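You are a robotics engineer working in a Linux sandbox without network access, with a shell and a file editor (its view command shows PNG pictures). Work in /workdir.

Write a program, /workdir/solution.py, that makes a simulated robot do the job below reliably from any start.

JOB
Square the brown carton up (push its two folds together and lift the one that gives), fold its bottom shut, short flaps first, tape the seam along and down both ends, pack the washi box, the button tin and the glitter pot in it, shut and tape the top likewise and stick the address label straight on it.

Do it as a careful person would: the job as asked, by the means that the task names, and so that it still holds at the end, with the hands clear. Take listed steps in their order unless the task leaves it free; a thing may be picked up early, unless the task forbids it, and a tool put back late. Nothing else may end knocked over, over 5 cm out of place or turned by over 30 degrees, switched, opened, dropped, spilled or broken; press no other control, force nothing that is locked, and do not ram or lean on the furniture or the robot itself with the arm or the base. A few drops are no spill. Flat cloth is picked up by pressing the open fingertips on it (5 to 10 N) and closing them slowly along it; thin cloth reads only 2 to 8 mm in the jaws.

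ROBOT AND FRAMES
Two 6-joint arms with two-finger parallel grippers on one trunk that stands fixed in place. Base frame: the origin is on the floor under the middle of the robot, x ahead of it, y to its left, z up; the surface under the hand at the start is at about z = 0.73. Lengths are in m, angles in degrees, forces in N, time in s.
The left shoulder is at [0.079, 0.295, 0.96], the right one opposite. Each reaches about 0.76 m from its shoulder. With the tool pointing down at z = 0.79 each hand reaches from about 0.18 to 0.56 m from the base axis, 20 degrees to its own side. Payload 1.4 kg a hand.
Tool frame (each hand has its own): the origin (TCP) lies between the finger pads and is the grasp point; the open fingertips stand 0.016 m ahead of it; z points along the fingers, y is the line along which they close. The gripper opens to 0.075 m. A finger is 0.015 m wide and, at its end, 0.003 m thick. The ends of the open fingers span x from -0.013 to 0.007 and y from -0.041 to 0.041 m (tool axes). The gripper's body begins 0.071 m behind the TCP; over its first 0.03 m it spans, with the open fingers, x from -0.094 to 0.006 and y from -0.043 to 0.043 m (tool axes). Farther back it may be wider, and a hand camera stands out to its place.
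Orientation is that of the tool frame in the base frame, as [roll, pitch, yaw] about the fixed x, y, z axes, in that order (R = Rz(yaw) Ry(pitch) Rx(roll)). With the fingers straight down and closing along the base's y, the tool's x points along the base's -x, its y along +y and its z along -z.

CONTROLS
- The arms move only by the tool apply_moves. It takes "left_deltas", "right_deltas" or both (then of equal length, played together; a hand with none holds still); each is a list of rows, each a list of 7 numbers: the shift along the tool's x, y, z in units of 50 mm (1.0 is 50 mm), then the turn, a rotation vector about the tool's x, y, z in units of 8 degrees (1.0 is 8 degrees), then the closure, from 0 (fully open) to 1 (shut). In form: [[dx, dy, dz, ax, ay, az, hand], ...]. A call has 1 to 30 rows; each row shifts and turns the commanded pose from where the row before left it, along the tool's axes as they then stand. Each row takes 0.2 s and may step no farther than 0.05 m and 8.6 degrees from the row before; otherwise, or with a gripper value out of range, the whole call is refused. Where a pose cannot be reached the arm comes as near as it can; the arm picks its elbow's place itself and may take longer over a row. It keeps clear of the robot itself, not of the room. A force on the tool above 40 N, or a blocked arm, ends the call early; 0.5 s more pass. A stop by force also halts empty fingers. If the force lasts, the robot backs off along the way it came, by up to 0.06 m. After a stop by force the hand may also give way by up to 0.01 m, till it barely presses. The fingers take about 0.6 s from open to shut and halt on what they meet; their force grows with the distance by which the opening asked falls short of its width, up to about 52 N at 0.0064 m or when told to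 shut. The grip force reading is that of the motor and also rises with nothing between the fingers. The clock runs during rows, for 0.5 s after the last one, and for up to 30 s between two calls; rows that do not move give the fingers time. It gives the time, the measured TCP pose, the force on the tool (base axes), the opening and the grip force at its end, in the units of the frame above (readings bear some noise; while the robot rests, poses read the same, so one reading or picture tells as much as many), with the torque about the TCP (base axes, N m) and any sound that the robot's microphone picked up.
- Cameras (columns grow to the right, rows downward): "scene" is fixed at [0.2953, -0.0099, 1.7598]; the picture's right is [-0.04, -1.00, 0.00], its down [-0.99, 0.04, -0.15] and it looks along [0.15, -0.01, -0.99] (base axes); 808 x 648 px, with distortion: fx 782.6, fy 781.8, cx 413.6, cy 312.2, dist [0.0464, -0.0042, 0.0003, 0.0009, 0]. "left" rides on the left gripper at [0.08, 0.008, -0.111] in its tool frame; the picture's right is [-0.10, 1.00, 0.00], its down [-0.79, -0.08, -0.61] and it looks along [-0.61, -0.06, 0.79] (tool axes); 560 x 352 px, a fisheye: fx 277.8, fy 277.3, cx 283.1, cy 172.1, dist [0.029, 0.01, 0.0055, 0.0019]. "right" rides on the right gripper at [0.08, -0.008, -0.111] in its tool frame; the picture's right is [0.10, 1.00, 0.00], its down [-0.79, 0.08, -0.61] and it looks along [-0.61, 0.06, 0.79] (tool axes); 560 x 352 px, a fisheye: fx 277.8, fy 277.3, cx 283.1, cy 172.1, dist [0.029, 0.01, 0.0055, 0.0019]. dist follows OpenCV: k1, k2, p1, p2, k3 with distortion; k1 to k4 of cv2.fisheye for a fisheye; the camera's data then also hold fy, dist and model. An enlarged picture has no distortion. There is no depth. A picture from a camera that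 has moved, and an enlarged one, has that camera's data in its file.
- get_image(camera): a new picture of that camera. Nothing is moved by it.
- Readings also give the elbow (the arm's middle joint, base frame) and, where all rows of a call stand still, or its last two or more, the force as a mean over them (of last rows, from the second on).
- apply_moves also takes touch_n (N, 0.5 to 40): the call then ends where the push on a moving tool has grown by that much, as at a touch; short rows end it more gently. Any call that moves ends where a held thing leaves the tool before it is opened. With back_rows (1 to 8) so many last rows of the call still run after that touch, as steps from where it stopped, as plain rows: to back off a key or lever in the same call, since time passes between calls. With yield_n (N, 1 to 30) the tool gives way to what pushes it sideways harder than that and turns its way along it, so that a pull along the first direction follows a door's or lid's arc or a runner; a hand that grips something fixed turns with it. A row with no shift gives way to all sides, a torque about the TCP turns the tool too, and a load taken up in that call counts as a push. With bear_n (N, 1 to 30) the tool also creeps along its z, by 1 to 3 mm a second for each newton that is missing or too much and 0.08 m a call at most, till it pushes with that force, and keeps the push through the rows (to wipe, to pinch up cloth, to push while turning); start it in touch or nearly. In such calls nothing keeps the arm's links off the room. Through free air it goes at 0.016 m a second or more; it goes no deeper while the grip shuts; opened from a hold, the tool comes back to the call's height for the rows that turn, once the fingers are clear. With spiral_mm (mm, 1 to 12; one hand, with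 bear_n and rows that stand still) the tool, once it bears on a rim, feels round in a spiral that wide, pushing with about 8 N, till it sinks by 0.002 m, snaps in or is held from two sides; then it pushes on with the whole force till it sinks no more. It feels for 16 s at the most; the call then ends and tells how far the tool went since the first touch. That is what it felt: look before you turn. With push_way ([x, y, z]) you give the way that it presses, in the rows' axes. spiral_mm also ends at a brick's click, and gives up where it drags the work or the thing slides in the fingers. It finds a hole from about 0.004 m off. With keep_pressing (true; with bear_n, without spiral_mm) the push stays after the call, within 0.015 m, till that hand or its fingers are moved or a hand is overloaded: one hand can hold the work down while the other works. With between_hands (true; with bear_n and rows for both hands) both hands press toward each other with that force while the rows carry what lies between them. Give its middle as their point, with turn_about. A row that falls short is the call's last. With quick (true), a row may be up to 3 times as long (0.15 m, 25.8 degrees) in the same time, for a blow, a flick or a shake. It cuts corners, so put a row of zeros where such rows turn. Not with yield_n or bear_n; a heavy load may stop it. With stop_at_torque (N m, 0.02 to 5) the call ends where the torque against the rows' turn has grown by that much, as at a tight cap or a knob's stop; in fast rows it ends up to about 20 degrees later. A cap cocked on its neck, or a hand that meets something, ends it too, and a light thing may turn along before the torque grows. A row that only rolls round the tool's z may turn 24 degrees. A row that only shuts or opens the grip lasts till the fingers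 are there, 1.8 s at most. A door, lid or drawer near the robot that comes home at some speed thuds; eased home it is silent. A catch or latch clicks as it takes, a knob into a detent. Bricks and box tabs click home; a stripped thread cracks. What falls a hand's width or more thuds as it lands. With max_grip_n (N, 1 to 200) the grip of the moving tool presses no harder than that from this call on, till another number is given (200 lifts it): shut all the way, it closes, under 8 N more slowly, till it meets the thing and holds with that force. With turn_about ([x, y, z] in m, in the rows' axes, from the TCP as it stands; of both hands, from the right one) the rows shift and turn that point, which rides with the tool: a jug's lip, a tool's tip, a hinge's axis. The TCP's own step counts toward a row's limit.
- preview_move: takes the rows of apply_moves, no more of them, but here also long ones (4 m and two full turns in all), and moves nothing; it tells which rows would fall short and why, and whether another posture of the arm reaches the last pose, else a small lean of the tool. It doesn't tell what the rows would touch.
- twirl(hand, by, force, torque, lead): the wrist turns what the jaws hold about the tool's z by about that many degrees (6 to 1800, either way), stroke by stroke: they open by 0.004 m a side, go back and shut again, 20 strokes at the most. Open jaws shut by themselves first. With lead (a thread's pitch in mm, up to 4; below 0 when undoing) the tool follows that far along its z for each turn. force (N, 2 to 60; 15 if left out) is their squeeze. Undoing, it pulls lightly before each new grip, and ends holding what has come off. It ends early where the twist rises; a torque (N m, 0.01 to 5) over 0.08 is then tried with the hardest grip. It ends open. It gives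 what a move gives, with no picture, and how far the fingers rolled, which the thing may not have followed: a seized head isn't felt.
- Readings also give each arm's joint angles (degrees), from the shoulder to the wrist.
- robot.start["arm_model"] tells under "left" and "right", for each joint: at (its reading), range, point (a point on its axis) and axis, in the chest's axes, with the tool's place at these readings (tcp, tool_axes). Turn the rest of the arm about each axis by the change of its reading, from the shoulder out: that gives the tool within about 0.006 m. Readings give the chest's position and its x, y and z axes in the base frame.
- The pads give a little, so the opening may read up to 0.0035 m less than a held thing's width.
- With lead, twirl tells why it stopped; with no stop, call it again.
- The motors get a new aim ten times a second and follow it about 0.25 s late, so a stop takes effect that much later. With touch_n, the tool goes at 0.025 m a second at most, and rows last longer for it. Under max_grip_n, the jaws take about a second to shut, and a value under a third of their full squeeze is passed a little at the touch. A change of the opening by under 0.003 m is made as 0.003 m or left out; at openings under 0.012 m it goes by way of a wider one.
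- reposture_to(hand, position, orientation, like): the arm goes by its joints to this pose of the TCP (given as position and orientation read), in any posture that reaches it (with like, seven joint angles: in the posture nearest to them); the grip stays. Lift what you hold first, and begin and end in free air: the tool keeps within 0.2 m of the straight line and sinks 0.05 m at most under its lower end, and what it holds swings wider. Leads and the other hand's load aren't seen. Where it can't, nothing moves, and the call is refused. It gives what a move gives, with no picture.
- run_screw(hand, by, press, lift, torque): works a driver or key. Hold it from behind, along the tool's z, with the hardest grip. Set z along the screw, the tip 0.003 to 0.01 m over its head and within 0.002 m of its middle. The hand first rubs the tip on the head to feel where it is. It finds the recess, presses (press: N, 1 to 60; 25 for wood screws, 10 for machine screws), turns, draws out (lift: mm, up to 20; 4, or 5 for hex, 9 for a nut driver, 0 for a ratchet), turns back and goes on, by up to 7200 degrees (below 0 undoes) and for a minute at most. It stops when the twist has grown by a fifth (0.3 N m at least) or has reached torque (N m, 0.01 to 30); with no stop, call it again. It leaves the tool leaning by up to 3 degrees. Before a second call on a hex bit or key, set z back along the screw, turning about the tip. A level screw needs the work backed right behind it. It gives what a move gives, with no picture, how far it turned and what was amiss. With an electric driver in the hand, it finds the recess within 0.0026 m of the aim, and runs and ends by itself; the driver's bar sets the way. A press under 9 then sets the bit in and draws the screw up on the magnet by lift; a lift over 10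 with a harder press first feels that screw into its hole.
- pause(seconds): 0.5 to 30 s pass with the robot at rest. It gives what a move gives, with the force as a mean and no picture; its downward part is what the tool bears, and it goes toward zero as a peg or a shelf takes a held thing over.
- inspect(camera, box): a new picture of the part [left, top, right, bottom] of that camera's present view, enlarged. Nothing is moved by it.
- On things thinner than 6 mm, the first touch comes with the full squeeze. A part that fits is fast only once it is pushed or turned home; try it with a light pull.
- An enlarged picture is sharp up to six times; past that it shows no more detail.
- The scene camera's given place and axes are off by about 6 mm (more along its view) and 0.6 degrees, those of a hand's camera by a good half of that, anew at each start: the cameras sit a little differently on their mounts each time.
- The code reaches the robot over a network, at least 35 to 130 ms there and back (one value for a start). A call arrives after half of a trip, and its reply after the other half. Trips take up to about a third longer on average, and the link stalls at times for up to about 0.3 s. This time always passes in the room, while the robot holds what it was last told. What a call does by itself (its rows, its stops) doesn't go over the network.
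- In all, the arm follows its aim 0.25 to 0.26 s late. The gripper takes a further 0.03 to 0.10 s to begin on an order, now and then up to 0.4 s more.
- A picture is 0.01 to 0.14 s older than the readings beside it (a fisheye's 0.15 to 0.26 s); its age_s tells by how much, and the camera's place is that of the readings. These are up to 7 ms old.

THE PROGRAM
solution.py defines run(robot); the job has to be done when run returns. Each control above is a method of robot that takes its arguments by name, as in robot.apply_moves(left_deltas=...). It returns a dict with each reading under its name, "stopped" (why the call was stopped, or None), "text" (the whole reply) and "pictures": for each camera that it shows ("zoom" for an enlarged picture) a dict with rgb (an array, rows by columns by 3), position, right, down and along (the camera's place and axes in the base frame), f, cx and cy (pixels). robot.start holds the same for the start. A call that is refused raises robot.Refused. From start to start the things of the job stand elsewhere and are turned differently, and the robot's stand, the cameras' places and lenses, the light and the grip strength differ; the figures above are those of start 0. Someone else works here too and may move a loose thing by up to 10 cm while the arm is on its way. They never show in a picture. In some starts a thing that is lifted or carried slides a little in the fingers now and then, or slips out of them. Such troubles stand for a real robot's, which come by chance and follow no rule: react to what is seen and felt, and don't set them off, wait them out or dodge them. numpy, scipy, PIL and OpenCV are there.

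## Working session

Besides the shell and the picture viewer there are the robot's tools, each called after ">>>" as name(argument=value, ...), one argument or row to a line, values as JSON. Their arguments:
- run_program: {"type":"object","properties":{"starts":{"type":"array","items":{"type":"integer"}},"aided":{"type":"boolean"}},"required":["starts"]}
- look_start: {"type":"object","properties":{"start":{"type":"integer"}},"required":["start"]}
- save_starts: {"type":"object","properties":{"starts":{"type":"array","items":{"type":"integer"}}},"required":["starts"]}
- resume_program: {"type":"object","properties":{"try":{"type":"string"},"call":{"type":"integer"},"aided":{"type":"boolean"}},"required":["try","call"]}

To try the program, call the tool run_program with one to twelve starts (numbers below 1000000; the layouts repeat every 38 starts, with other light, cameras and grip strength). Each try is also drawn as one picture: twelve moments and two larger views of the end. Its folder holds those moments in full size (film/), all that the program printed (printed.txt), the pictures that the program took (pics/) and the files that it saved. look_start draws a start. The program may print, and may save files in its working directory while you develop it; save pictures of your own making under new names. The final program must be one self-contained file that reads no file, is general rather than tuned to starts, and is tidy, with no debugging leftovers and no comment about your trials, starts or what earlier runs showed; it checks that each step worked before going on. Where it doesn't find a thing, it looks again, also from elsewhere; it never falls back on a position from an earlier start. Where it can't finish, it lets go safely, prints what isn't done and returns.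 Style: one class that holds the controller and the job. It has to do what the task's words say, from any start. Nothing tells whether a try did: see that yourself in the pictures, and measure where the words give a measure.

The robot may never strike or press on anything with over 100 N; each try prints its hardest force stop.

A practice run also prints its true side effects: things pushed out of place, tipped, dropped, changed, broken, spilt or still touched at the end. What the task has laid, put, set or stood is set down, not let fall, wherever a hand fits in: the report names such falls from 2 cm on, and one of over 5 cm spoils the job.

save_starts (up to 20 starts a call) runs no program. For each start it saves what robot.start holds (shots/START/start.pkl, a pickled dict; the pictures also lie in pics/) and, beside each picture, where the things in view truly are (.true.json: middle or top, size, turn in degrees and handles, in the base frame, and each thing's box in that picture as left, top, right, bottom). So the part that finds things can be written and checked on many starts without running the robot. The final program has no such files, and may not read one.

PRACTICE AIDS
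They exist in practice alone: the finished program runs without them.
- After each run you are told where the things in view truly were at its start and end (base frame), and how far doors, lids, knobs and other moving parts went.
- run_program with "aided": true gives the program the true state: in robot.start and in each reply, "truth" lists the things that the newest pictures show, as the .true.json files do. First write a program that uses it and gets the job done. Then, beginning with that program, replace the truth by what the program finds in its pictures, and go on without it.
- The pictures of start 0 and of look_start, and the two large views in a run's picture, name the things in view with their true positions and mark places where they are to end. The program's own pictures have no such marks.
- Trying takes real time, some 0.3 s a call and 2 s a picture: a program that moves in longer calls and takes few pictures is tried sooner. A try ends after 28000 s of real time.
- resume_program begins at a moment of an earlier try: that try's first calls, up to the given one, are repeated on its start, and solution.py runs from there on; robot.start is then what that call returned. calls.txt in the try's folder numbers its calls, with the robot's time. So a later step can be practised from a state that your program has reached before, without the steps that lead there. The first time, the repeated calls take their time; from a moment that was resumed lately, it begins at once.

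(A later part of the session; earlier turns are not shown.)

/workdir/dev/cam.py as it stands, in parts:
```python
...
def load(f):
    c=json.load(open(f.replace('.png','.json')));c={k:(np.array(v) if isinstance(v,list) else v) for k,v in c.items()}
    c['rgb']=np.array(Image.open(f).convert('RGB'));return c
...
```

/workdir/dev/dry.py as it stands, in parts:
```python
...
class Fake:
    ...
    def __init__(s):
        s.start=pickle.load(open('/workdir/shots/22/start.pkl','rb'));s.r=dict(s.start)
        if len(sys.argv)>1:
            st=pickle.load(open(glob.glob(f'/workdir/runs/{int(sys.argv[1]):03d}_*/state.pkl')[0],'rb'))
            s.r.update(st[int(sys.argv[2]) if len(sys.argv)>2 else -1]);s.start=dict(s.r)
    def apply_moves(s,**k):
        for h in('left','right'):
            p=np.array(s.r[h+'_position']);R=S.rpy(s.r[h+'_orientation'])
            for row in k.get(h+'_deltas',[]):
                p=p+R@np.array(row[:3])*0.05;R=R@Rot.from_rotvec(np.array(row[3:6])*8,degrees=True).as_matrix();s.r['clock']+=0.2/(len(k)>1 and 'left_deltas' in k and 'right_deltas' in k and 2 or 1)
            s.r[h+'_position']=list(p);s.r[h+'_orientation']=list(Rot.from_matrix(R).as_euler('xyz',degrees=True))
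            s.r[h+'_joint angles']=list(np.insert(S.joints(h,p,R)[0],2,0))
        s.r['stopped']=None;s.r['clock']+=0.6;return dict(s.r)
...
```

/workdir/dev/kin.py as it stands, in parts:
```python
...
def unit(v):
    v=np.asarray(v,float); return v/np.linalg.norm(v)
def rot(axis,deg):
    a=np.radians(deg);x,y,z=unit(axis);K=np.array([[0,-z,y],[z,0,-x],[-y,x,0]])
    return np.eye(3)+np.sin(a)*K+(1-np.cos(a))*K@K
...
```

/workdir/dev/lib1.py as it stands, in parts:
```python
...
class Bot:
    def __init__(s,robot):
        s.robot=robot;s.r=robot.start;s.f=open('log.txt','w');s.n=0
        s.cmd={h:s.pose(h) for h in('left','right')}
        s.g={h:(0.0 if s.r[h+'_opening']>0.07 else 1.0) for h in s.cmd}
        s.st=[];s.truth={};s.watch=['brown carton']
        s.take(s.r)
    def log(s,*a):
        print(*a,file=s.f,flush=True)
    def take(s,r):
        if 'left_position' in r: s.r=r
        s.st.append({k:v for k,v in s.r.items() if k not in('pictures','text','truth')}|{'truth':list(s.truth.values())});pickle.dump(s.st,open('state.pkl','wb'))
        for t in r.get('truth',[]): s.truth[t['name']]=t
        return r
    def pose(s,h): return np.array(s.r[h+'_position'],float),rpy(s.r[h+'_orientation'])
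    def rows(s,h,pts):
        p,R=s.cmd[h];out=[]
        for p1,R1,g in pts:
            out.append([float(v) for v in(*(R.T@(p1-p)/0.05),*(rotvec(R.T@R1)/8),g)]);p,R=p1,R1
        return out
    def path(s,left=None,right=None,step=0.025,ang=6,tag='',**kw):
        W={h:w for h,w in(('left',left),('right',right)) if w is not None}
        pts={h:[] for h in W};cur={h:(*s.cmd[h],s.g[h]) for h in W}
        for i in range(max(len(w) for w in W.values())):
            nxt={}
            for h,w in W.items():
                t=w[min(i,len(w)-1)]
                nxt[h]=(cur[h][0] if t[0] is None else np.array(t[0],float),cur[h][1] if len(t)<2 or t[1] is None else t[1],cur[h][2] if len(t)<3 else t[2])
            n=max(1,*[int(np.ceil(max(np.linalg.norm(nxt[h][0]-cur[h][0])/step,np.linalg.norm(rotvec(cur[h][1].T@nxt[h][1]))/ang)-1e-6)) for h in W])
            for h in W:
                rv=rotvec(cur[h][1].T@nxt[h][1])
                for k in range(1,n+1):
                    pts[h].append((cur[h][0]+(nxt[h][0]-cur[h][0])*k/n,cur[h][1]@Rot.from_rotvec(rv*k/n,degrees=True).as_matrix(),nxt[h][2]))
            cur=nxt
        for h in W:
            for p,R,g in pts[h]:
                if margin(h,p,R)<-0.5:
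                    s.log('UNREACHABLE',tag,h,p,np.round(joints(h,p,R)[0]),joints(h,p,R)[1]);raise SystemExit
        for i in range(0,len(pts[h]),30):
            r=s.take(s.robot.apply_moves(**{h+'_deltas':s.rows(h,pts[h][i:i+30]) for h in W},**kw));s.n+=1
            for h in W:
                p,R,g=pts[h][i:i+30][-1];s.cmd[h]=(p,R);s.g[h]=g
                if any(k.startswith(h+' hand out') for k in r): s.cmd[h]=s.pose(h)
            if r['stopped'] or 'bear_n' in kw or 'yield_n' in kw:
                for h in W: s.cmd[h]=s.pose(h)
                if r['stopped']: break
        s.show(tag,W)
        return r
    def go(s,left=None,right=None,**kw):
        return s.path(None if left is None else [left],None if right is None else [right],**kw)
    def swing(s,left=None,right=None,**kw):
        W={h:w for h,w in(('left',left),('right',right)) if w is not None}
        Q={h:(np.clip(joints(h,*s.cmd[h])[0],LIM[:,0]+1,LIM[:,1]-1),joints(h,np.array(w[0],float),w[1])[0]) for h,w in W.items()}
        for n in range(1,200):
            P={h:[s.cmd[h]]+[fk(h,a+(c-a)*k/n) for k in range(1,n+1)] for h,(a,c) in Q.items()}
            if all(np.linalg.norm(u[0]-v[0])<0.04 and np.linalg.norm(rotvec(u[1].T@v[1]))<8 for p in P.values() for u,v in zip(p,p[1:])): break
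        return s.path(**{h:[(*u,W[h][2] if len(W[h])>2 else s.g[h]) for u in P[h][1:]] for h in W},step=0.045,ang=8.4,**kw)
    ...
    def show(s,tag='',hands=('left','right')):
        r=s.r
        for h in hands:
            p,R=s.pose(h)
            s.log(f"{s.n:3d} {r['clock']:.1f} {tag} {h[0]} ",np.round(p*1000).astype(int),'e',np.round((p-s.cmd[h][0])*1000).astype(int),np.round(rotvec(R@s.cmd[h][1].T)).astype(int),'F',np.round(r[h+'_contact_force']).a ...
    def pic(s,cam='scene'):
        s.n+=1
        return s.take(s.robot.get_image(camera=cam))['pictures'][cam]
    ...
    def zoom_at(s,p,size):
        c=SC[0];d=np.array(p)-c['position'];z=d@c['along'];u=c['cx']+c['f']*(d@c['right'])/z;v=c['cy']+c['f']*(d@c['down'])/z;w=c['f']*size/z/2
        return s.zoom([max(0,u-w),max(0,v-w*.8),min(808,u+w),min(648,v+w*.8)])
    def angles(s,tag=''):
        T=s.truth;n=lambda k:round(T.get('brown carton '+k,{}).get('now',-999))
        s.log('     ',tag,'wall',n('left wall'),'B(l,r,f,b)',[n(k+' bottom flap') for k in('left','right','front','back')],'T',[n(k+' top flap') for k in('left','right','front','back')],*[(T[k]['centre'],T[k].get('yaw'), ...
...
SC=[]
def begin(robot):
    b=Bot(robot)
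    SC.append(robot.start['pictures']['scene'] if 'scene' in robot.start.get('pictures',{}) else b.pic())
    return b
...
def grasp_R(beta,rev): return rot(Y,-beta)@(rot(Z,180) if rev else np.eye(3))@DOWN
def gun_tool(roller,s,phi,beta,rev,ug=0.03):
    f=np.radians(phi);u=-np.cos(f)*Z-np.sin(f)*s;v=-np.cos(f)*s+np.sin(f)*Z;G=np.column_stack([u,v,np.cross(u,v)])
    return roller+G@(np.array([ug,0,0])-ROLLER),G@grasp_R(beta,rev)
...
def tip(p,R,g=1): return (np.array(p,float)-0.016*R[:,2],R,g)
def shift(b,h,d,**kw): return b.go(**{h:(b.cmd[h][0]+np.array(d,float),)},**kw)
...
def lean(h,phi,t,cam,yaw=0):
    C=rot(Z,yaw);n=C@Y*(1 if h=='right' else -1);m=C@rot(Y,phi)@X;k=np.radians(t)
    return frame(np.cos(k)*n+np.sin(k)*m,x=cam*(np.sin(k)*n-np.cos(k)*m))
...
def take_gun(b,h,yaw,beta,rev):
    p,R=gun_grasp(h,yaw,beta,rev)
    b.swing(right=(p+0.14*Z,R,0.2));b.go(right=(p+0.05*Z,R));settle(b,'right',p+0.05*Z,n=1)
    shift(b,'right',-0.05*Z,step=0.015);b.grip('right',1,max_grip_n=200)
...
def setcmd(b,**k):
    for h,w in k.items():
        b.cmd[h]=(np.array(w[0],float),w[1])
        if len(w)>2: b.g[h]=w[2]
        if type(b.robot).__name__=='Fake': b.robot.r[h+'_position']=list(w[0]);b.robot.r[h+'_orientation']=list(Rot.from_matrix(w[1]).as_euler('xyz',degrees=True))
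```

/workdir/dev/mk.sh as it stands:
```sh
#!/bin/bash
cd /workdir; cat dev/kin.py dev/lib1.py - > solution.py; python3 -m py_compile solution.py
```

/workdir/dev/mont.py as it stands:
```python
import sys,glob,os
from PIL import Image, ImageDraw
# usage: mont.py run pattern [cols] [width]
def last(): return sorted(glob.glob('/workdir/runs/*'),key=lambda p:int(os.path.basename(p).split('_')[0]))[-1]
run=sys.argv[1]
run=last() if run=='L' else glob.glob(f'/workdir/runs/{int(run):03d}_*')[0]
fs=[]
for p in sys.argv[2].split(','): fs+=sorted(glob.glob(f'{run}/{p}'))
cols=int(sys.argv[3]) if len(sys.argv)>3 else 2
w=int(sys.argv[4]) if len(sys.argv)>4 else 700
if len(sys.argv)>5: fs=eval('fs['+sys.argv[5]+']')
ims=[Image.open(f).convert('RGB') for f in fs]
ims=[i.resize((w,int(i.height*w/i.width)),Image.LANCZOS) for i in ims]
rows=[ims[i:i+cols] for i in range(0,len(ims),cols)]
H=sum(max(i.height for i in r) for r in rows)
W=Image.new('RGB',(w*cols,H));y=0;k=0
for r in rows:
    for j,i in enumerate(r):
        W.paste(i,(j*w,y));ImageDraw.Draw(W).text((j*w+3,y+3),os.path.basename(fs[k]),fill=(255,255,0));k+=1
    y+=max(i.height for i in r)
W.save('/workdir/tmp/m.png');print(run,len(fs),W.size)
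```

>>> resume_program(
  try="026_start22",
  call=87,
  aided=true,
)

```text
start 22: the program ran to its end; ended at 179 s after 19 calls; force stops 0; side effects: none; picture: runs/030_start22/film.png
truly, at the start (base frame, m): brown carton middle [0.484, -0.094, 0.732], turned -91.0 degrees; washi box middle [0.57, 0.227, 0.75], turned -108.0 degrees; brown carton inside top [0.442, -0.094, 0.813], turned -91.0 degrees; button tin middle [0.664, 0.248, 0.752], turned -95.0 degrees; glitter pot middle [0.641, 0.162, 0.761], turned -105.0 degrees; address label middle [0.765, 0.175, 0.811], turned -105.0 degrees; brown carton left bottom flap middle [0.4, -0.063, 0.738], turned to 0.0 degrees (shut 90.0, open 0.0); brown carton front bottom flap middle [0.395, -0.093, 0.732], turned to 0.0 degrees (shut 90.0, open 0.0); brown carton back bottom flap middle [0.393, -0.253, 0.741], turned to 0.0 degrees (shut 90.0, open 0.0); brown carton left wall middle [0.485, -0.064, 0.738], turned to 2.0 degrees (shut 90.0, open 0.0); brown carton back wall middle [0.482, -0.254, 0.741], turned to 178.0 degrees (shut 90.0, open 0.0); brown carton left top flap middle [0.57, -0.065, 0.738], turned to 0.0 degrees (shut 90.0, open 0.0); brown carton front top flap middle [0.573, -0.095, 0.732], turned to 0.0 degrees (shut 90.0, open 0.0); brown carton back top flap middle [0.571, -0.255, 0.741], turned to 0.0 degrees (shut 90.0, open 0.0)
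truly, at the end (base frame, m): brown carton middle [0.37, -0.106, 0.859], turned -96.0 degrees; washi box middle [0.57, 0.227, 0.75], turned -108.0 degrees; brown carton inside top [0.452, -0.115, 0.901], turned -96.0 degrees; button tin middle [0.664, 0.248, 0.752], turned -95.0 degrees; glitter pot middle [0.641, 0.162, 0.761], turned -105.0 degrees; address label middle [0.765, 0.175, 0.811], turned -105.0 degrees; brown carton front bottom flap middle [0.399, -0.109, 0.936], turned to 44.8 degrees (shut 90.0, open 0.0); brown carton left bottom flap middle [0.46, -0.043, 0.905], turned to 86.9 degrees (shut 90.0, open 0.0); brown carton back bottom flap middle [0.505, -0.12, 0.937], turned to 43.7 degrees (shut 90.0, open 0.0); red tape gun middle [0.485, -0.531, 0.759], turned 36.0 degrees; brown carton left wall middle [0.464, -0.003, 0.859], turned to 90.2 degrees (shut 90.0, open 0.0); brown carton right bottom flap middle [0.444, -0.185, 0.905], turned to 87.0 degrees (shut 90.0, open 0.0); brown carton back wall middle [0.533, -0.123, 0.859], turned to 89.8 degrees (shut 90.0, open 0.0); brown carton right wall middle [0.44, -0.225, 0.859], turned to 90.2 degrees (shut 90.0, open 0.0); brown carton left top flap middle [0.464, -0.003, 0.774], turned to 0.5 degrees (shut 90.0, open 0.0); brown carton front top flap middle [0.37, -0.106, 0.77], turned to -0.9 degrees (shut 90.0, open 0.0)
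truly, parts that move: brown carton left bottom flap turns from 90 (shut) to 0 (open) degrees: 0 at the start, 0 to 98.7 on the way, 86.9 at the end; brown carton front bottom flap turns from 90 (shut) to 0 (open) degrees: 0 at the start, 0 to 90.3 on the way, 44.8 at the end; brown carton back bottom flap turns from 90 (shut) to 0 (open) degrees: 0 at the start, 0 to 88.5 on the way, 43.7 at the end; brown carton left wall turns from 90 (shut) to 0 (open) degrees: 2 at the start, 2 to 90.4 on the way, 90.2 at the end; brown carton back wall turns from 90 (shut) to 0 (open) degrees: 178 at the start, 89.7 to 178 on the way, 89.8 at the end; brown carton left top flap turns from 90 (shut) to 0 (open) degrees: 0 at the start, 0 to 0.5 on the way, 0.5 at the end; brown carton front top flap turns from 90 (shut) to 0 (open) degrees: 0 at the start, -6.6 to 1.1 on the way, -0.9 at the end; brown carton back top flap turns from 90 (shut) to 0 (open) degrees: 0 at the start, 0 to 8.5 on the way, 1.4 at the end
```

```bash
cd /workdir; dev/lg 40 230; python3 dev/mont.py L 'pics/*scene.png' 3 500 '1:4'
```

```text
runs/030_start22
  1 151.0  r  [ 487 -105 1041] e [2 4 1] [ 0 -1  0] F [-4  0 -2] o 0.0 q [7, 28, 73, 64, 49, 99] 
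       wall 90 B(l,r,f,b) [86, 87, 42, 1] T [0, -999, -2, 4] ([0.53, -0.113, 0.859], None, None) ([0.45, -0.226, 0.859], None, None)
  2 154.0  r  [ 515 -132 1060] e [-5  5  0] [2 2 0] F [7 1 3] o 0.0 q [11, 26, 63, 55, 69, 27] 
  3 156.1  r  [556 -89 984] e [-1  4  3] [1 0 0] F [-8 -1 -4] o 0.0 q [15, 44, 50, 55, 69, 26] 
       wall 90 B(l,r,f,b) [86, 87, 42, 1] T [0, -999, -2, 4] ([0.53, -0.113, 0.859], None, None) ([0.45, -0.226, 0.859], None, None)
  4 158.6  r  [497 -91 974] e [18  1 12] [ 0 -6 -1] F [ 2 -2  4] o 0.0 q [16, 29, 76, 45, 68, 26] 
       wall 90 B(l,r,f,b) [86, 87, 44, 24] T [0, -999, 1, 0] ([0.518, -0.117, 0.859], None, None) ([0.43, -0.225, 0.859], None, None)
  6 160.9  l  [388 -48 922] e [-28  -6  25] [-5  7 -2] F [-6  7 22] o 0.0 q [34, 39, 73, 50, 59, 39] 
  6 160.9  r  [500 -79 923] e [34 13 26] [  4 -10  -1] F [ 5 -1  9] o 0.0 q [16, 32, 84, 32, 64, 25] 
       wall 90 B(l,r,f,b) [90, 90, 90, 84] T [0, -999, -7, 8] ([0.529, -0.118, 0.858], None, None) ([0.442, -0.226, 0.858], None, None)
  8 162.8  l  [ 392  -44 1006] e [-4 -2 -1] [-1  0 -1] F [ 1 -1 -2] o 0.0 q [35, 36, 57, 65, 66, 39] 
  8 162.8  r  [ 493  -88 1023] e [0 5 2] [ 1 -1  2] F [ 0 -1 -3] o 0.0 q [16, 30, 64, 56, 68, 26] 
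       wall 90 B(l,r,f,b) [87, 87, 45, 44] T [0, -999, -1, 8] ([0.533, -0.123, 0.859], None, None) ([0.44, -0.225, 0.859], None, None)
  9 165.1  r  [ 444 -292 1021] e [1 0 0] [0 0 0] F [-1  0 -3] o 0.0 q [-12, 19, 78, 67, 58, -1] 
{'left wall': ([0.464, -0.003, 0.859], [0.0, 0.0, 1.0]), 'right wall': ([0.44, -0.225, 0.859], [0.0, 0.0, 1.0]), 'back wall': ([0.533, -0.123, 0.859], [0.0, 0.0, 1.0])}
 11 167.2  r  [ 489 -461  893] e [0 7 1] [1 0 2] F [-4  2  0] o 0.0598 q [-21, 40, 69, 56, 89, -1] 
 12 168.6  r  [ 488 -460  802] e [-1  8  0] [1 1 1] F [0 0 2] o 0.0598 q [-21, 46, 80, 40, 89, -1] 
 13 169.4 settle r  [ 492 -468  801] e [ 3  7 -1] [1 0 1] F [-5  2  0] o 0.0598 q [-22, 47, 79, 39, 89, -1] 
 14 170.8  r  [ 490 -468  754] e [1 8 2] [1 1 1] F [0 1 3] o 0.0598 q [-22, 52, 82, 32, 89, -1] 
 15 171.9  r  [ 491 -469  752] e [2 6 1] [1 0 1] F [-2  1  5] o 0.0218 q [-22, 52, 82, 32, 89, -1] 
 16 174.9  r  [ 448 -580  754] e [-1  0 -2] [-1  1 -1] F [-3  2 -2] o 0.0218 q [-35, 58, 70, 48, 78, -69] 
 17 176.7  r  [ 447 -580  754] e [-1  0 -2] [-1  2  0] F [ 2 -1  0] o 0.0598 q [-35, 58, 70, 48, 78, -70] 
 18 178.5  r  [ 456 -581  891] e [ 7 -1 -5] [0 0 0] F [-1  1 -1] o 0.0598 q [-35, 51, 51, 73, 76, -70] 
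{'name': 'red tape gun', 'centre': [0.485, -0.531, 0.759], 'size': [0.307, 0.125, 0.058], 'yaw': 36.0, 'tilt': 0, 'foot_top_z': [0.73, 0.788], 'handles': [[0.419, -0.6, 0.759]]}
{'left wall': ([0.464, -0.003, 0.859], [0.0, 0.0, 1.0]), 'right wall': ([0.44, -0.225, 0.859], [0.0, 0.0, 1.0]), 'back wall': ([0.533, -0.123, 0.859], [0.0, 0.0, 1.0])}
/workdir/runs/030_start22 3 (1500, 400)
```

View /workdir/tmp/m.png

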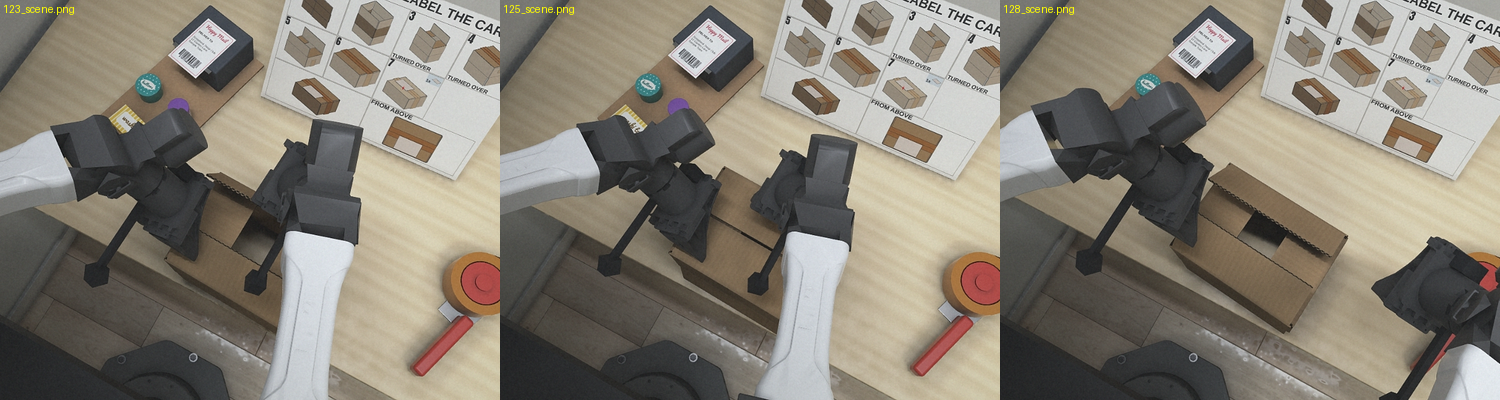

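```bash
cd /workdir; cat >> dev/lib1.py <<'E'
def gun_log(b,s=Y):
    t=b.truth.get('red tape gun')
    if not t or 'handles' not in t: return b.log('no gun')
    h=np.array(t['handles'][0]);d=unit(np.array(t['centre'])-h);w=unit(np.cross(s,Z))
    w=b.pose('right')[1]@GRASP[0].T@Z;w=unit(w-d*(w@d));u=rot(w,-10.8)@d;v=np.cross(w,u)
    b.log('      gun h',h,'roller',h+0.231*u-0.034*v,'phi',round(np.degrees(np.arctan2(-u@s,-u[2]))),'side',round(np.degrees(np.arcsin(u@np.cross(Z,s))),1))
GRASP=[grasp_R(20,1)]
E
dev/mk.sh <<'E'
def run(robot):
    b=begin(robot);b.watch=['brown carton back wall','brown carton right wall']
    c=np.array([0.452,-0.114,0.911]);yaw=-6;C=rot(Z,yaw);s=C@Y
    RL=lean('left',72,45,-1,yaw)
    b.swing(left=tip(c+[0,0.03,0.11],RL,0))
    b.go(left=tip(c+0.07*Z,RL,0));b.go(left=tip(c+0.02*Z,RL,0));b.angles()
    b.go(left=tip(c-0.012*Z,RL,0),step=0.01);b.angles();b.pic();b.pic('left')
    take_gun(b,[0.419,-0.6],36,20,1)
    shift(b,'right',0.2*Z)
    G=lambda a,v,phi:gun_tool(c+a*s+v*Z,s,phi,20,1,0.035)
    b.swing(right=G(-0.2,-0.04,0));b.pic();gun_log(b,s);b.pic('right');b.pic('left');gun_log(b,s)
E
python3 dev/dry.py 30
```

```text
dry ok
```

>>> resume_program(
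  try="030_start22",
  call=106,
  aided=true,
)

```text
start 22: the program ran to its end; ended at 203 s after 16 calls; force stops 0; side effects: swap carton back bottom is still touched; swap carton front bottom is still touched; swap gun is still touched; picture: runs/031_start22/film.png
truly, at the start (base frame, m): brown carton middle [0.484, -0.094, 0.732], turned -91.0 degrees; washi box middle [0.57, 0.227, 0.75], turned -108.0 degrees; brown carton inside top [0.442, -0.094, 0.813], turned -91.0 degrees; button tin middle [0.664, 0.248, 0.752], turned -95.0 degrees; glitter pot middle [0.641, 0.162, 0.761], turned -105.0 degrees; address label middle [0.765, 0.175, 0.811], turned -105.0 degrees; brown carton left bottom flap middle [0.4, -0.063, 0.738], turned to 0.0 degrees (shut 90.0, open 0.0); brown carton front bottom flap middle [0.395, -0.093, 0.732], turned to 0.0 degrees (shut 90.0, open 0.0); brown carton back bottom flap middle [0.393, -0.253, 0.741], turned to 0.0 degrees (shut 90.0, open 0.0); brown carton left wall middle [0.485, -0.064, 0.738], turned to 2.0 degrees (shut 90.0, open 0.0); brown carton back wall middle [0.482, -0.254, 0.741], turned to 178.0 degrees (shut 90.0, open 0.0); brown carton left top flap middle [0.57, -0.065, 0.738], turned to 0.0 degrees (shut 90.0, open 0.0); brown carton front top flap middle [0.573, -0.095, 0.732], turned to 0.0 degrees (shut 90.0, open 0.0); brown carton back top flap middle [0.571, -0.255, 0.741], turned to 0.0 degrees (shut 90.0, open 0.0)
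truly, at the end (base frame, m): brown carton middle [0.388, -0.114, 0.859], turned -96.0 degrees; washi box middle [0.57, 0.227, 0.75], turned -108.0 degrees; brown carton inside top [0.47, -0.122, 0.901], turned -96.0 degrees; button tin middle [0.664, 0.248, 0.752], turned -95.0 degrees; glitter pot middle [0.641, 0.162, 0.761], turned -105.0 degrees; address label middle [0.765, 0.175, 0.811], turned -105.0 degrees; brown carton front bottom flap middle [0.429, -0.118, 0.907], turned to 90.3 degrees (shut 90.0, open 0.0); brown carton back bottom flap middle [0.516, -0.124, 0.927], turned to 60.3 degrees (shut 90.0, open 0.0); brown carton left bottom flap middle [0.478, -0.05, 0.903], turned to 90.0 degrees (shut 90.0, open 0.0); red tape gun middle [0.4, -0.358, 0.996], turned 146.0 degrees; brown carton right bottom flap middle [0.462, -0.191, 0.903], turned to 90.0 degrees (shut 90.0, open 0.0); brown carton back wall middle [0.552, -0.128, 0.859], turned to 89.3 degrees (shut 90.0, open 0.0); brown carton left wall middle [0.481, -0.009, 0.859], turned to 90.7 degrees (shut 90.0, open 0.0); brown carton right wall middle [0.459, -0.232, 0.859], turned to 90.7 degrees (shut 90.0, open 0.0); brown carton front top flap middle [0.386, -0.113, 0.77], turned to -3.0 degrees (shut 90.0, open 0.0); brown carton right top flap middle [0.459, -0.232, 0.774], turned to 0.0 degrees (shut 90.0, open 0.0)
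truly, parts that move: brown carton left bottom flap turns from 90 (shut) to 0 (open) degrees: 0 at the start, 0 to 98.7 on the way, 90 at the end; brown carton front bottom flap turns from 90 (shut) to 0 (open) degrees: 0 at the start, 0 to 90.3 on the way, 90.3 at the end; brown carton back bottom flap turns from 90 (shut) to 0 (open) degrees: 0 at the start, 0 to 88.5 on the way, 60.3 at the end; brown carton left wall turns from 90 (shut) to 0 (open) degrees: 2 at the start, 2 to 90.7 on the way, 90.7 at the end; brown carton back wall turns from 90 (shut) to 0 (open) degrees: 178 at the start, 89.3 to 178 on the way, 89.3 at the end; brown carton left top flap turns from 90 (shut) to 0 (open) degrees: 0 at the start, 0 to 0.5 on the way, 0.5 at the end; brown carton front top flap turns from 90 (shut) to 0 (open) degrees: 0 at the start, -6.6 to 1.1 on the way, -3 at the end; brown carton back top flap turns from 90 (shut) to 0 (open) degrees: 0 at the start, 0 to 8.5 on the way, 5.5 at the end
```

```bash
cd /workdir; dev/lg 40 230; python3 dev/mont.py L 'pics/*.png' 3 560 '1:7'
```

```text
runs/031_start22
  1 182.0  l  [ 449  -68 1027] e [-1  5 -4] [1 2 2] F [ 1  0 -1] o 0.0748 q [38, 31, 62, 48, 62, -53] 
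  2 183.0  l  [445 -98 992] e [-4  4  1] [1 1 0] F [0 0 2] o 0.0748 q [41, 34, 66, 40, 63, -52] 
  3 183.9  l  [ 448 -103  951] e [-2 -1  9] [-1  0  0] F [0 2 7] o 0.0749 q [42, 34, 76, 27, 63, -52] 
       wall 90 B(l,r,f,b) [89, 89, 73, 61] T [0, -999, -1, -999] ([0.546, -0.126, 0.859], None, None) ([0.454, -0.229, 0.859], None, None)
  4 185.3  l  [ 461 -115  940] e [ 11 -12  30] [-5 -4  0] F [-2  4 17] o 0.0746 q [41, 36, 81, 17, 62, -51] 
       wall 91 B(l,r,f,b) [90, 90, 90, 61] T [0, -999, -3, 6] ([0.551, -0.127, 0.859], None, None) ([0.458, -0.232, 0.859], None, None)
  7 190.7  r  [ 442 -574  891] e [-5  5 -1] [1 1 2] F [ 5 -6  0] o 0.0598 q [-48, 45, 68, 67, 70, 94] 
  8 192.0  r  [ 441 -573  806] e [-6  7  4] [1 1 1] F [0 0 2] o 0.0598 q [-48, 51, 78, 51, 70, 96] 
  9 192.8 settle r  [ 450 -583  801] e [-3  3  3] [0 0 1] F [-5  4  1] o 0.0598 q [-48, 53, 75, 50, 70, 96] 
 10 194.2  r  [ 448 -580  752] e [-5  6  4] [1 1 1] F [-1  0  1] o 0.0598 q [-48, 59, 76, 44, 70, 96] 
 11 195.4  r  [ 449 -580  750] e [-4  5  2] [0 0 1] F [-2  1  1] o 0.0218 q [-48, 59, 77, 43, 70, 96] 
 12 197.6  r  [ 451 -590  943] e [-3 -4 -5] [-2  1  0] F [-1  3 -6] o 0.0218 q [-48, 47, 52, 79, 72, 96] 
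 13 202.3  r  [ 413 -342 1054] e [-15   4 -13] [3 5 1] F [ 2  0 -2] o 0.0218 q [-9, -26, 130, 12, 86, 1] 
      gun h [ 0.406 -0.344  1.089] roller [ 0.3957 -0.2985  0.8602] phi -3 side 3.6
      gun h [ 0.406 -0.344  1.09 ] roller [ 0.3979 -0.3008  0.8607] phi -2 side 3.0
/workdir/runs/031_start22 5 (1680, 801)
```

View /workdir/tmp/m.png

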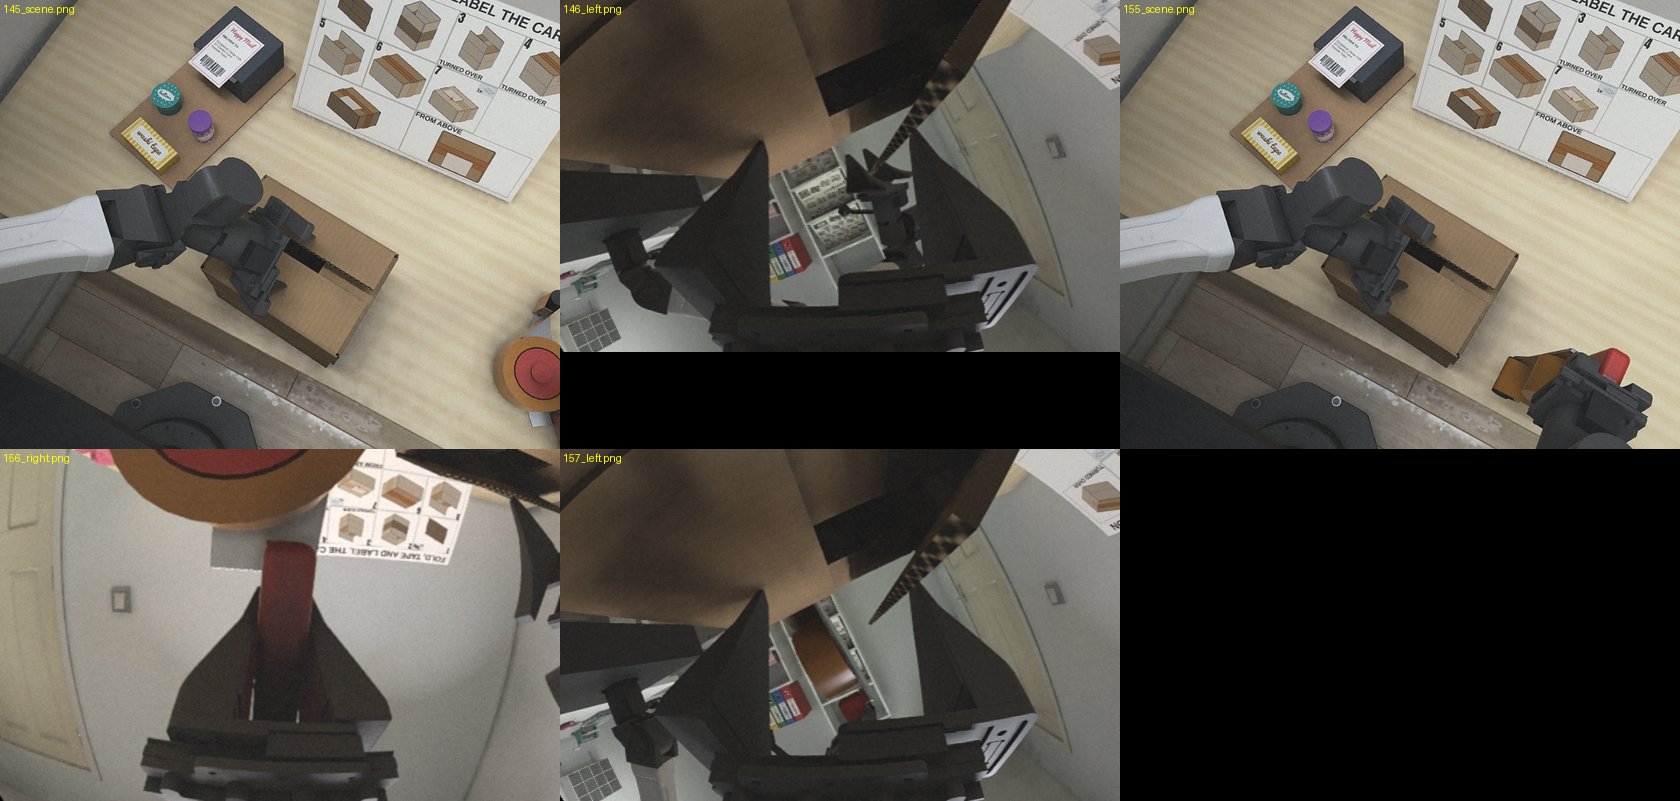

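```bash
cd /workdir; dev/mk.sh <<'E'
def run(robot):
    b=begin(robot);b.watch=['brown carton back wall','brown carton right wall']
    c=np.array([0.47,-0.122,0.911]);yaw=-6;C=rot(Z,yaw);s=C@Y
    RL=lean('left',91,42,-1,yaw)
    setcmd(b,left=(b.pose('left')[0],lean('left',72,45,-1,yaw),0))
    G=lambda a,v,phi:gun_tool(c+a*s+v*Z+[0.02,-0.012,0.008],s,phi,20,1,0.035)
    b.g['right']=1
    b.go(left=tip(c+[-0.01,0.01,0.05],lean('left',80,42,-1,yaw),0));b.angles()
    b.go(left=tip(c+[0.003,0.01,0.04],RL,0));b.angles()
    b.go(left=tip(c+[0,0.01,-0.012],RL,0),step=0.01);b.angles();b.pic();b.pic('left')
    b.go(right=G(-0.15,-0.055,-8));b.pic();gun_log(b,s)
    b.go(right=G(-0.10,-0.055,-8),step=0.01);b.zoom_at(c-0.11*s,0.2);gun_log(b,s);b.angles()
    b.go(right=G(-0.10,0,-5),step=0.01);b.zoom_at(c-0.11*s,0.2);gun_log(b,s);b.angles()
    b.path(right=[G(-0.10,0.012,0),G(-0.08,0.008,5)],step=0.01);b.zoom_at(c-0.11*s,0.2);gun_log(b,s);b.angles()
    b.go(right=G(-0.05,0.004,5),step=0.01);b.zoom_at(c-0.11*s,0.2);gun_log(b,s);b.angles();b.pic('left')
E
python3 dev/dry.py 31
```

```text
dry ok
```

```bash
cd /workdir; python3 - <<'E'
s=open('/workdir/dev/lib1.py').read()
s=s.replace("        s.st.append({k:v for k,v in s.r.items() if k not in('pictures','text','truth')}|{'truth':list(s.truth.values())});pickle.dump(s.st,open('state.pkl','wb'))\n","        s.save()\n")
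s=s.replace("    def pose(s,h):","    def save(s):\n        s.st[s.n]={k:v for k,v in s.r.items() if k not in('pictures','text','truth')}|{'truth':list(s.truth.values()),'cmd':dict(s.cmd),'g':dict(s.g),'bias':dict(s.bias)};pickle.dump(s.st,open('state.pkl','wb'))\n    def pose(s,h):")
s=s.replace("s.st=[];","s.st={};s.bias={h:(np.zeros(3),np.eye(3)) for h in s.cmd};")
s=s.replace("r=s.take(s.robot.apply_moves(**{h+'_deltas':s.rows(h,pts[h][i:i+30]) for h in W},**kw));s.n+=1","s.n+=1;r=s.take(s.robot.apply_moves(**{h+'_deltas':s.rows(h,pts[h][i:i+30]) for h in W},**kw))")
s=s.replace("        s.show(tag,W)\n","        s.save();s.show(tag,W)\n")
s=s.replace("def begin(robot):\n    b=Bot(robot)\n    SC.append(robot.start['pictures']['scene'] if 'scene' in robot.start.get('pictures',{}) else b.pic())","def begin(robot,run=None,call=0):\n    b=Bot(robot);b.n=call\n    if run:\n        import glob\n        st=pickle.load(open(glob.glob(f'/workdir/runs/{run:03d}_*/state.pkl')[0],'rb'))[call]\n        if type(robot).__name__=='Fake': robot.r.update(st);b.r=dict(robot.r)\n        b.g=st['g'];b.bias=st['bias'];setcmd(b,**st['cmd']);b.truth={t['name']:t for t in st['truth']}\n    SC.append(pickle.load(open('/workdir/shots/22/start.pkl','rb'))['pictures']['scene'] if call else robot.start['pictures']['scene'])")
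s+='''
def biased(b,h,w): return (w[0]+b.bias[h][0],b.bias[h][1]@w[1],*w[2:])
def trim(b,h,w,n=1):
    for i in range(n):
        p,R=b.pose(h);b.bias[h]=(b.cmd[h][0]-p,b.cmd[h][1]@R.T)
        b.go(**{h:biased(b,h,w)},tag='trim')
'''
open('/workdir/dev/lib1.py','w').write(s)
s=open('/workdir/dev/dry.py').read()
i=s.index('        if len(sys.argv)>1');j=s.index('    def apply_moves')
open('/workdir/dev/dry.py','w').write(s[:i]+s[j:])
E
dev/mk.sh <<'E'
def run(robot):
    b=begin(robot,None,122);b.watch=['brown carton back wall','brown carton right wall']
    c=np.array([0.452,-0.114,0.911]);yaw=-6;C=rot(Z,yaw);s=C@Y
    G=lambda a,v,phi:biased(b,'right',gun_tool(c+a*s+v*Z,s,phi,20,1,0.035))
    setcmd(b,left=tip(c-0.012*Z,lean('left',72,45,-1,yaw),0),right=(*G(-0.2,-0.04,0),1))
    c=np.array([0.47,-0.122,0.911])
    RL=lean('left',91,42,-1,yaw)
    b.go(left=tip(c+[-0.01,0.01,0.05],lean('left',80,42,-1,yaw),0));b.angles()
    b.go(left=tip(c+[0.003,0.01,0.04],RL,0));b.angles()
    b.go(left=tip(c+[0,0.01,-0.012],RL,0),step=0.01);b.angles();b.pic();b.pic('left')
    trim(b,'right',gun_tool(c-0.15*s-0.055*Z,s,-8,20,1,0.035),2);b.pic();gun_log(b,s)
    b.go(right=G(-0.10,-0.055,-8),step=0.01);b.zoom_at(c-0.11*s,0.2);gun_log(b,s);b.angles()
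    b.go(right=G(-0.10,0,-5),step=0.01);b.zoom_at(c-0.11*s,0.2);gun_log(b,s);b.angles()
    b.path(right=[G(-0.10,0.012,0),G(-0.08,0.008,5)],step=0.01);b.zoom_at(c-0.11*s,0.2);gun_log(b,s);b.angles()
    b.go(right=G(-0.05,0.004,5),step=0.01);b.zoom_at(c-0.11*s,0.2);gun_log(b,s);b.angles();b.pic('left')
E
python3 dev/dry.py; tail -3 runs/031*/calls.txt
```

```text
dry ok
120 202.4 s get_image
121 202.5 s get_image
122 202.5 s get_image
```

>>> resume_program(
  try="031_start22",
  call=122,
  aided=true,
)

```text
start 22: the program ran to its end; ended at 216 s after 17 calls; force stops 0; side effects: swap carton back bottom is still touched; swap carton front bottom is still touched; swap gun is still touched; picture: runs/032_start22/film.png
truly, at the start (base frame, m): brown carton middle [0.484, -0.094, 0.732], turned -91.0 degrees; washi box middle [0.57, 0.227, 0.75], turned -108.0 degrees; brown carton inside top [0.442, -0.094, 0.813], turned -91.0 degrees; button tin middle [0.664, 0.248, 0.752], turned -95.0 degrees; glitter pot middle [0.641, 0.162, 0.761], turned -105.0 degrees; address label middle [0.765, 0.175, 0.811], turned -105.0 degrees; brown carton left bottom flap middle [0.4, -0.063, 0.738], turned to 0.0 degrees (shut 90.0, open 0.0); brown carton front bottom flap middle [0.395, -0.093, 0.732], turned to 0.0 degrees (shut 90.0, open 0.0); brown carton back bottom flap middle [0.393, -0.253, 0.741], turned to 0.0 degrees (shut 90.0, open 0.0); brown carton left wall middle [0.485, -0.064, 0.738], turned to 2.0 degrees (shut 90.0, open 0.0); brown carton back wall middle [0.482, -0.254, 0.741], turned to 178.0 degrees (shut 90.0, open 0.0); brown carton left top flap middle [0.57, -0.065, 0.738], turned to 0.0 degrees (shut 90.0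, open 0.0); brown carton front top flap middle [0.573, -0.095, 0.732], turned to 0.0 degrees (shut 90.0, open 0.0); brown carton back top flap middle [0.571, -0.255, 0.741], turned to 0.0 degrees (shut 90.0, open 0.0)
truly, at the end (base frame, m): brown carton middle [0.392, -0.11, 0.859], turned -95.0 degrees; washi box middle [0.57, 0.227, 0.75], turned -108.0 degrees; brown carton inside top [0.474, -0.117, 0.901], turned -95.0 degrees; button tin middle [0.664, 0.248, 0.752], turned -95.0 degrees; glitter pot middle [0.641, 0.162, 0.761], turned -105.0 degrees; address label middle [0.765, 0.175, 0.811], turned -105.0 degrees; brown carton back bottom flap middle [0.515, -0.121, 0.908], turned to 88.9 degrees (shut 90.0, open 0.0); brown carton front bottom flap middle [0.433, -0.114, 0.907], turned to 89.8 degrees (shut 90.0, open 0.0); brown carton left bottom flap middle [0.48, -0.046, 0.903], turned to 89.7 degrees (shut 90.0, open 0.0); brown carton right bottom flap middle [0.468, -0.188, 0.903], turned to 89.7 degrees (shut 90.0, open 0.0); red tape gun middle [0.463, -0.215, 1.068], turned -61.0 degrees; brown carton back wall middle [0.555, -0.124, 0.859], turned to 90.0 degrees (shut 90.0, open 0.0); brown carton left wall middle [0.484, -0.006, 0.859], turned to 90.0 degrees (shut 90.0, open 0.0); brown carton right wall middle [0.464, -0.229, 0.859], turned to 90.0 degrees (shut 90.0, open 0.0); brown carton front top flap middle [0.393, -0.11, 0.77], turned to 1.7 degrees (shut 90.0, open 0.0); brown carton right top flap middle [0.464, -0.229, 0.774], turned to 0.0 degrees (shut 90.0, open 0.0)
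truly, parts that move: brown carton left bottom flap turns from 90 (shut) to 0 (open) degrees: 0 at the start, 0 to 90 on the way, 89.7 at the end; brown carton front bottom flap turns from 90 (shut) to 0 (open) degrees: 0 at the start, 0 to 90.3 on the way, 89.8 at the end; brown carton back bottom flap turns from 90 (shut) to 0 (open) degrees: 0 at the start, 0 to 88.9 on the way, 88.9 at the end; brown carton left wall turns from 90 (shut) to 0 (open) degrees: 2 at the start, 2 to 90.7 on the way, 90 at the end; brown carton back wall turns from 90 (shut) to 0 (open) degrees: 178 at the start, 89.3 to 178 on the way, 90 at the end; brown carton left top flap turns from 90 (shut) to 0 (open) degrees: 0 at the start, 0 to 0.5 on the way, 0.5 at the end; brown carton front top flap turns from 90 (shut) to 0 (open) degrees: 0 at the start, -3 to 1.7 on the way, 1.7 at the end; brown carton back top flap turns from 90 (shut) to 0 (open) degrees: 0 at the start, 0 to 5.9 on the way, 0.4 at the end
```

```bash
cd /workdir; dev/lg 40 230; python3 dev/mont.py L 'pics/*.png' 4 450
```

```text
runs/032_start22
123 203.7  l  [ 468 -101  977] e [ 8 -1  6] [ 0 -3  1] F [-6  4 -1] o 0.0748 q [38, 40, 60, 40, 57, -51] 
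       wall 90 B(l,r,f,b) [87, 88, 53, 44] T [-999, 0, 0, 2] ([0.547, -0.127, 0.859], None, None) ([0.454, -0.231, 0.859], None, None)
124 204.7  l  [ 487 -107  972] e [13 -7 10] [-2 -5  0] F [-2  1  2] o 0.0748 q [36, 60, 26, 62, 50, -49] 
       wall 90 B(l,r,f,b) [87, 88, 55, 50] T [-999, 0, 0, 1] ([0.562, -0.13, 0.859], None, None) ([0.468, -0.233, 0.859], None, None)
125 206.5  l  [ 478 -111  930] e [  6 -11  20] [-4 -2 -1] F [ 4 -3 10] o 0.0748 q [36, 54, 46, 47, 47, -49] 
       wall 90 B(l,r,f,b) [90, 90, 88, 87] T [-999, 0, 2, 0] ([0.555, -0.124, 0.859], None, None) ([0.464, -0.229, 0.859], None, None)
128 207.6 trim r  [ 446 -332 1040] e [-16   3 -16] [1 6 1] F [0 0 0] o 0.0218 q [-7, -20, 133, -2, 86, 5] 
129 208.4 trim r  [ 451 -333 1047] e [-13   2 -15] [1 5 1] F [-1  0 -2] o 0.0218 q [-7, -20, 133, -4, 87, 7] 
      gun h [ 0.44  -0.337  1.081] roller [ 0.4555 -0.2725  0.8571] phi -8 side -2.2
131 210.0  r  [ 455 -289 1046] e [-15  -4 -16] [-1  6  1] F [-4 -2 -6] o 0.0218 q [4, -19, 133, -4, 98, 9] 
      gun h [ 0.443 -0.294  1.079] roller [ 0.459  -0.2392  0.8526] phi -6 side -2.5
       wall 90 B(l,r,f,b) [90, 90, 88, 86] T [-999, 0, 2, 0] ([0.555, -0.124, 0.859], None, None) ([0.464, -0.229, 0.859], None, None)
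133 211.9  r  [ 461 -278 1113] e [-9 -3 -6] [0 3 0] F [-2 -1 -6] o 0.0218 q [7, -19, 119, 7, 102, 8] 
      gun h [ 0.449 -0.281  1.147] roller [ 0.475  -0.2357  0.9194] phi -3 side -5.2
       wall 90 B(l,r,f,b) [90, 90, 88, 86] T [-999, 0, 2, 0] ([0.555, -0.124, 0.859], None, None) ([0.464, -0.229, 0.859], None, None)
135 214.1  r  [ 465 -218 1127] e [-11   4  -6] [1 3 2] F [-3 -2 -8] o 0.0218 q [22, -13, 111, 12, 117, 5] 
      gun h [ 0.455 -0.215  1.16 ] roller [ 0.4749 -0.2021  0.9277] phi 5 side -4.7
       wall 90 B(l,r,f,b) [90, 90, 89, 88] T [-999, 0, 2, 0] ([0.555, -0.124, 0.859], None, None) ([0.464, -0.229, 0.859], None, None)
137 215.5  r  [ 468 -192 1126] e [-11   0  -4] [0 3 2] F [-3 -3 -5] o 0.0218 q [27, -10, 109, 11, 123, 5] 
      gun h [ 0.458 -0.187  1.159] roller [ 0.4781 -0.1811  0.9265] phi 6 side -4.8
       wall 90 B(l,r,f,b) [90, 90, 90, 89] T [-999, 0, 2, 0] ([0.555, -0.124, 0.859], None, None) ([0.464, -0.229, 0.859], None, None)
/workdir/runs/032_start22 9 (1800, 1002)
```

View /workdir/tmp/m.png

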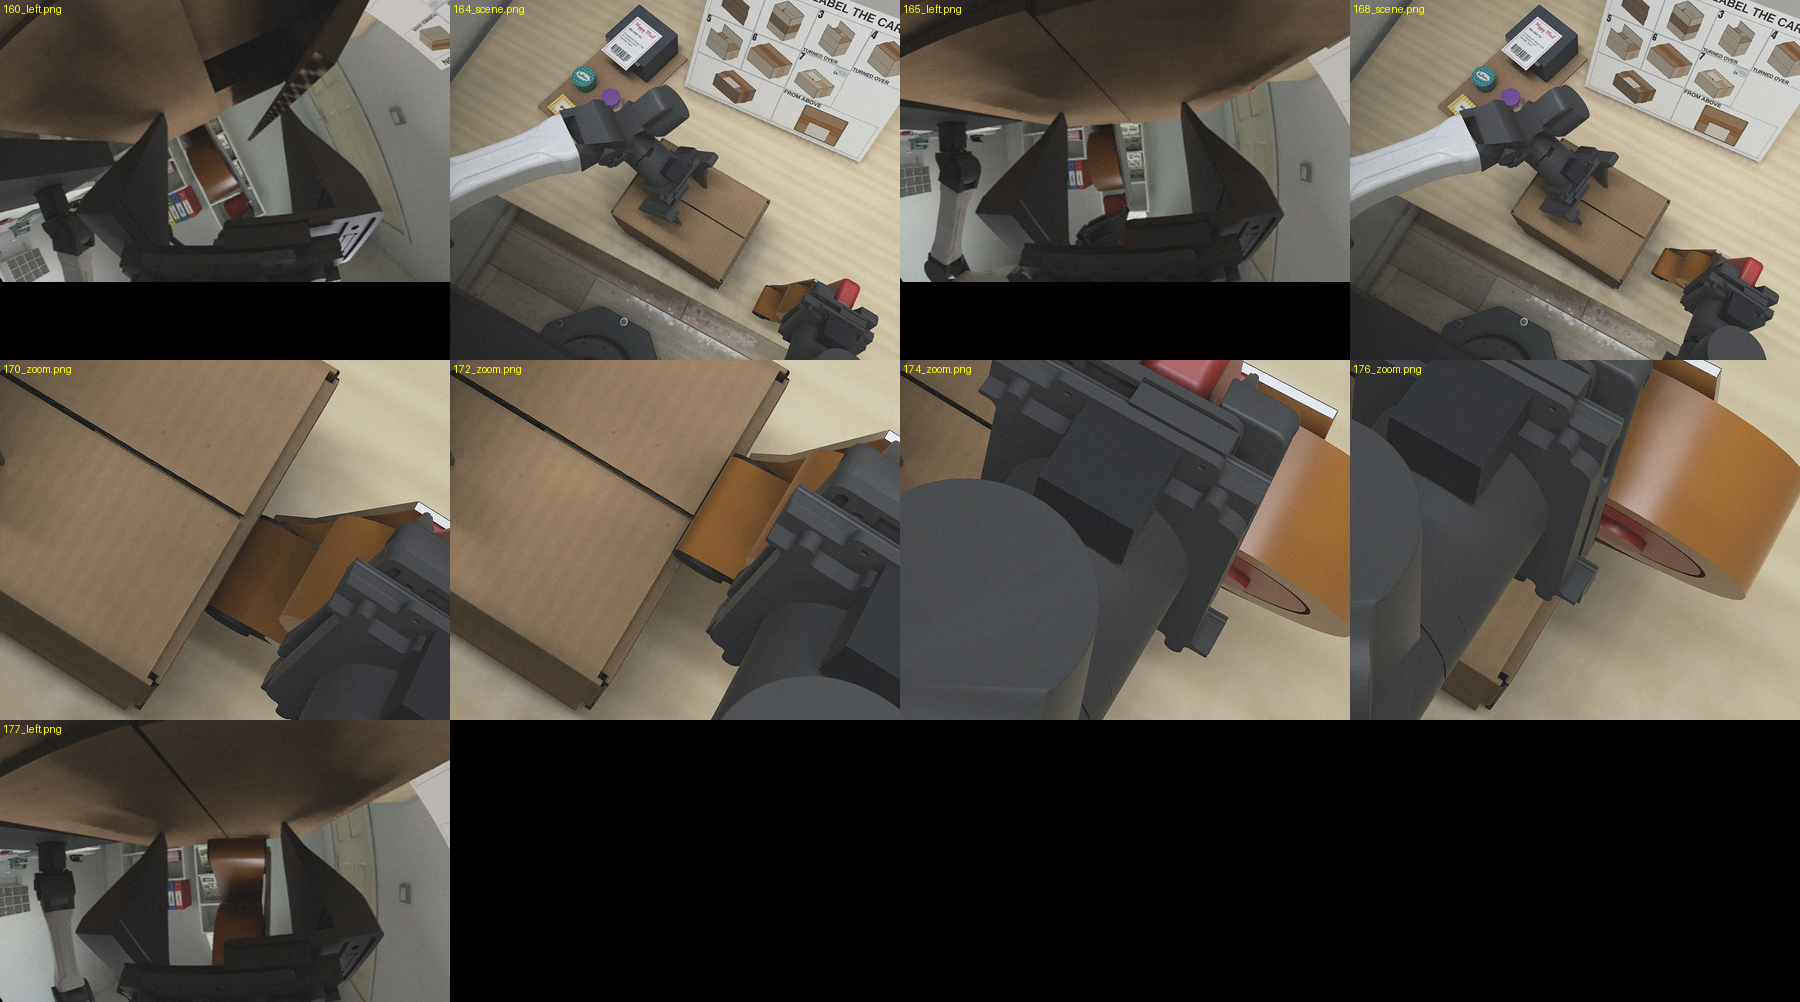

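```bash
cd /workdir; dev/mk.sh <<'E'
def run(robot):
    b=begin(robot,32,139);b.watch=['brown carton right wall']
    c=np.array([0.474,-0.117,0.911]);yaw=-5;C=rot(Z,yaw);s=C@Y
    G=lambda a,v,phi:biased(b,'right',gun_tool(c+a*s+v*Z,s,phi,20,1,0.035))
    def see(): b.zoom_at(c-0.11*s,0.2);gun_log(b,s);b.angles()
    b.go(right=G(-0.06,0.045,5));b.pic('left')
    b.go(right=G(-0.16,0.04,-5));see()
    b.go(right=G(-0.15,-0.055,-8))
    b.go(right=G(-0.075,-0.055,-8),step=0.01);see()
    b.go(right=G(-0.075,-0.02,-8),step=0.005);see()
    b.go(right=G(-0.16,-0.02,-8),step=0.01);see();b.pic()
E
python3 dev/dry.py
```

```text
dry ok
```

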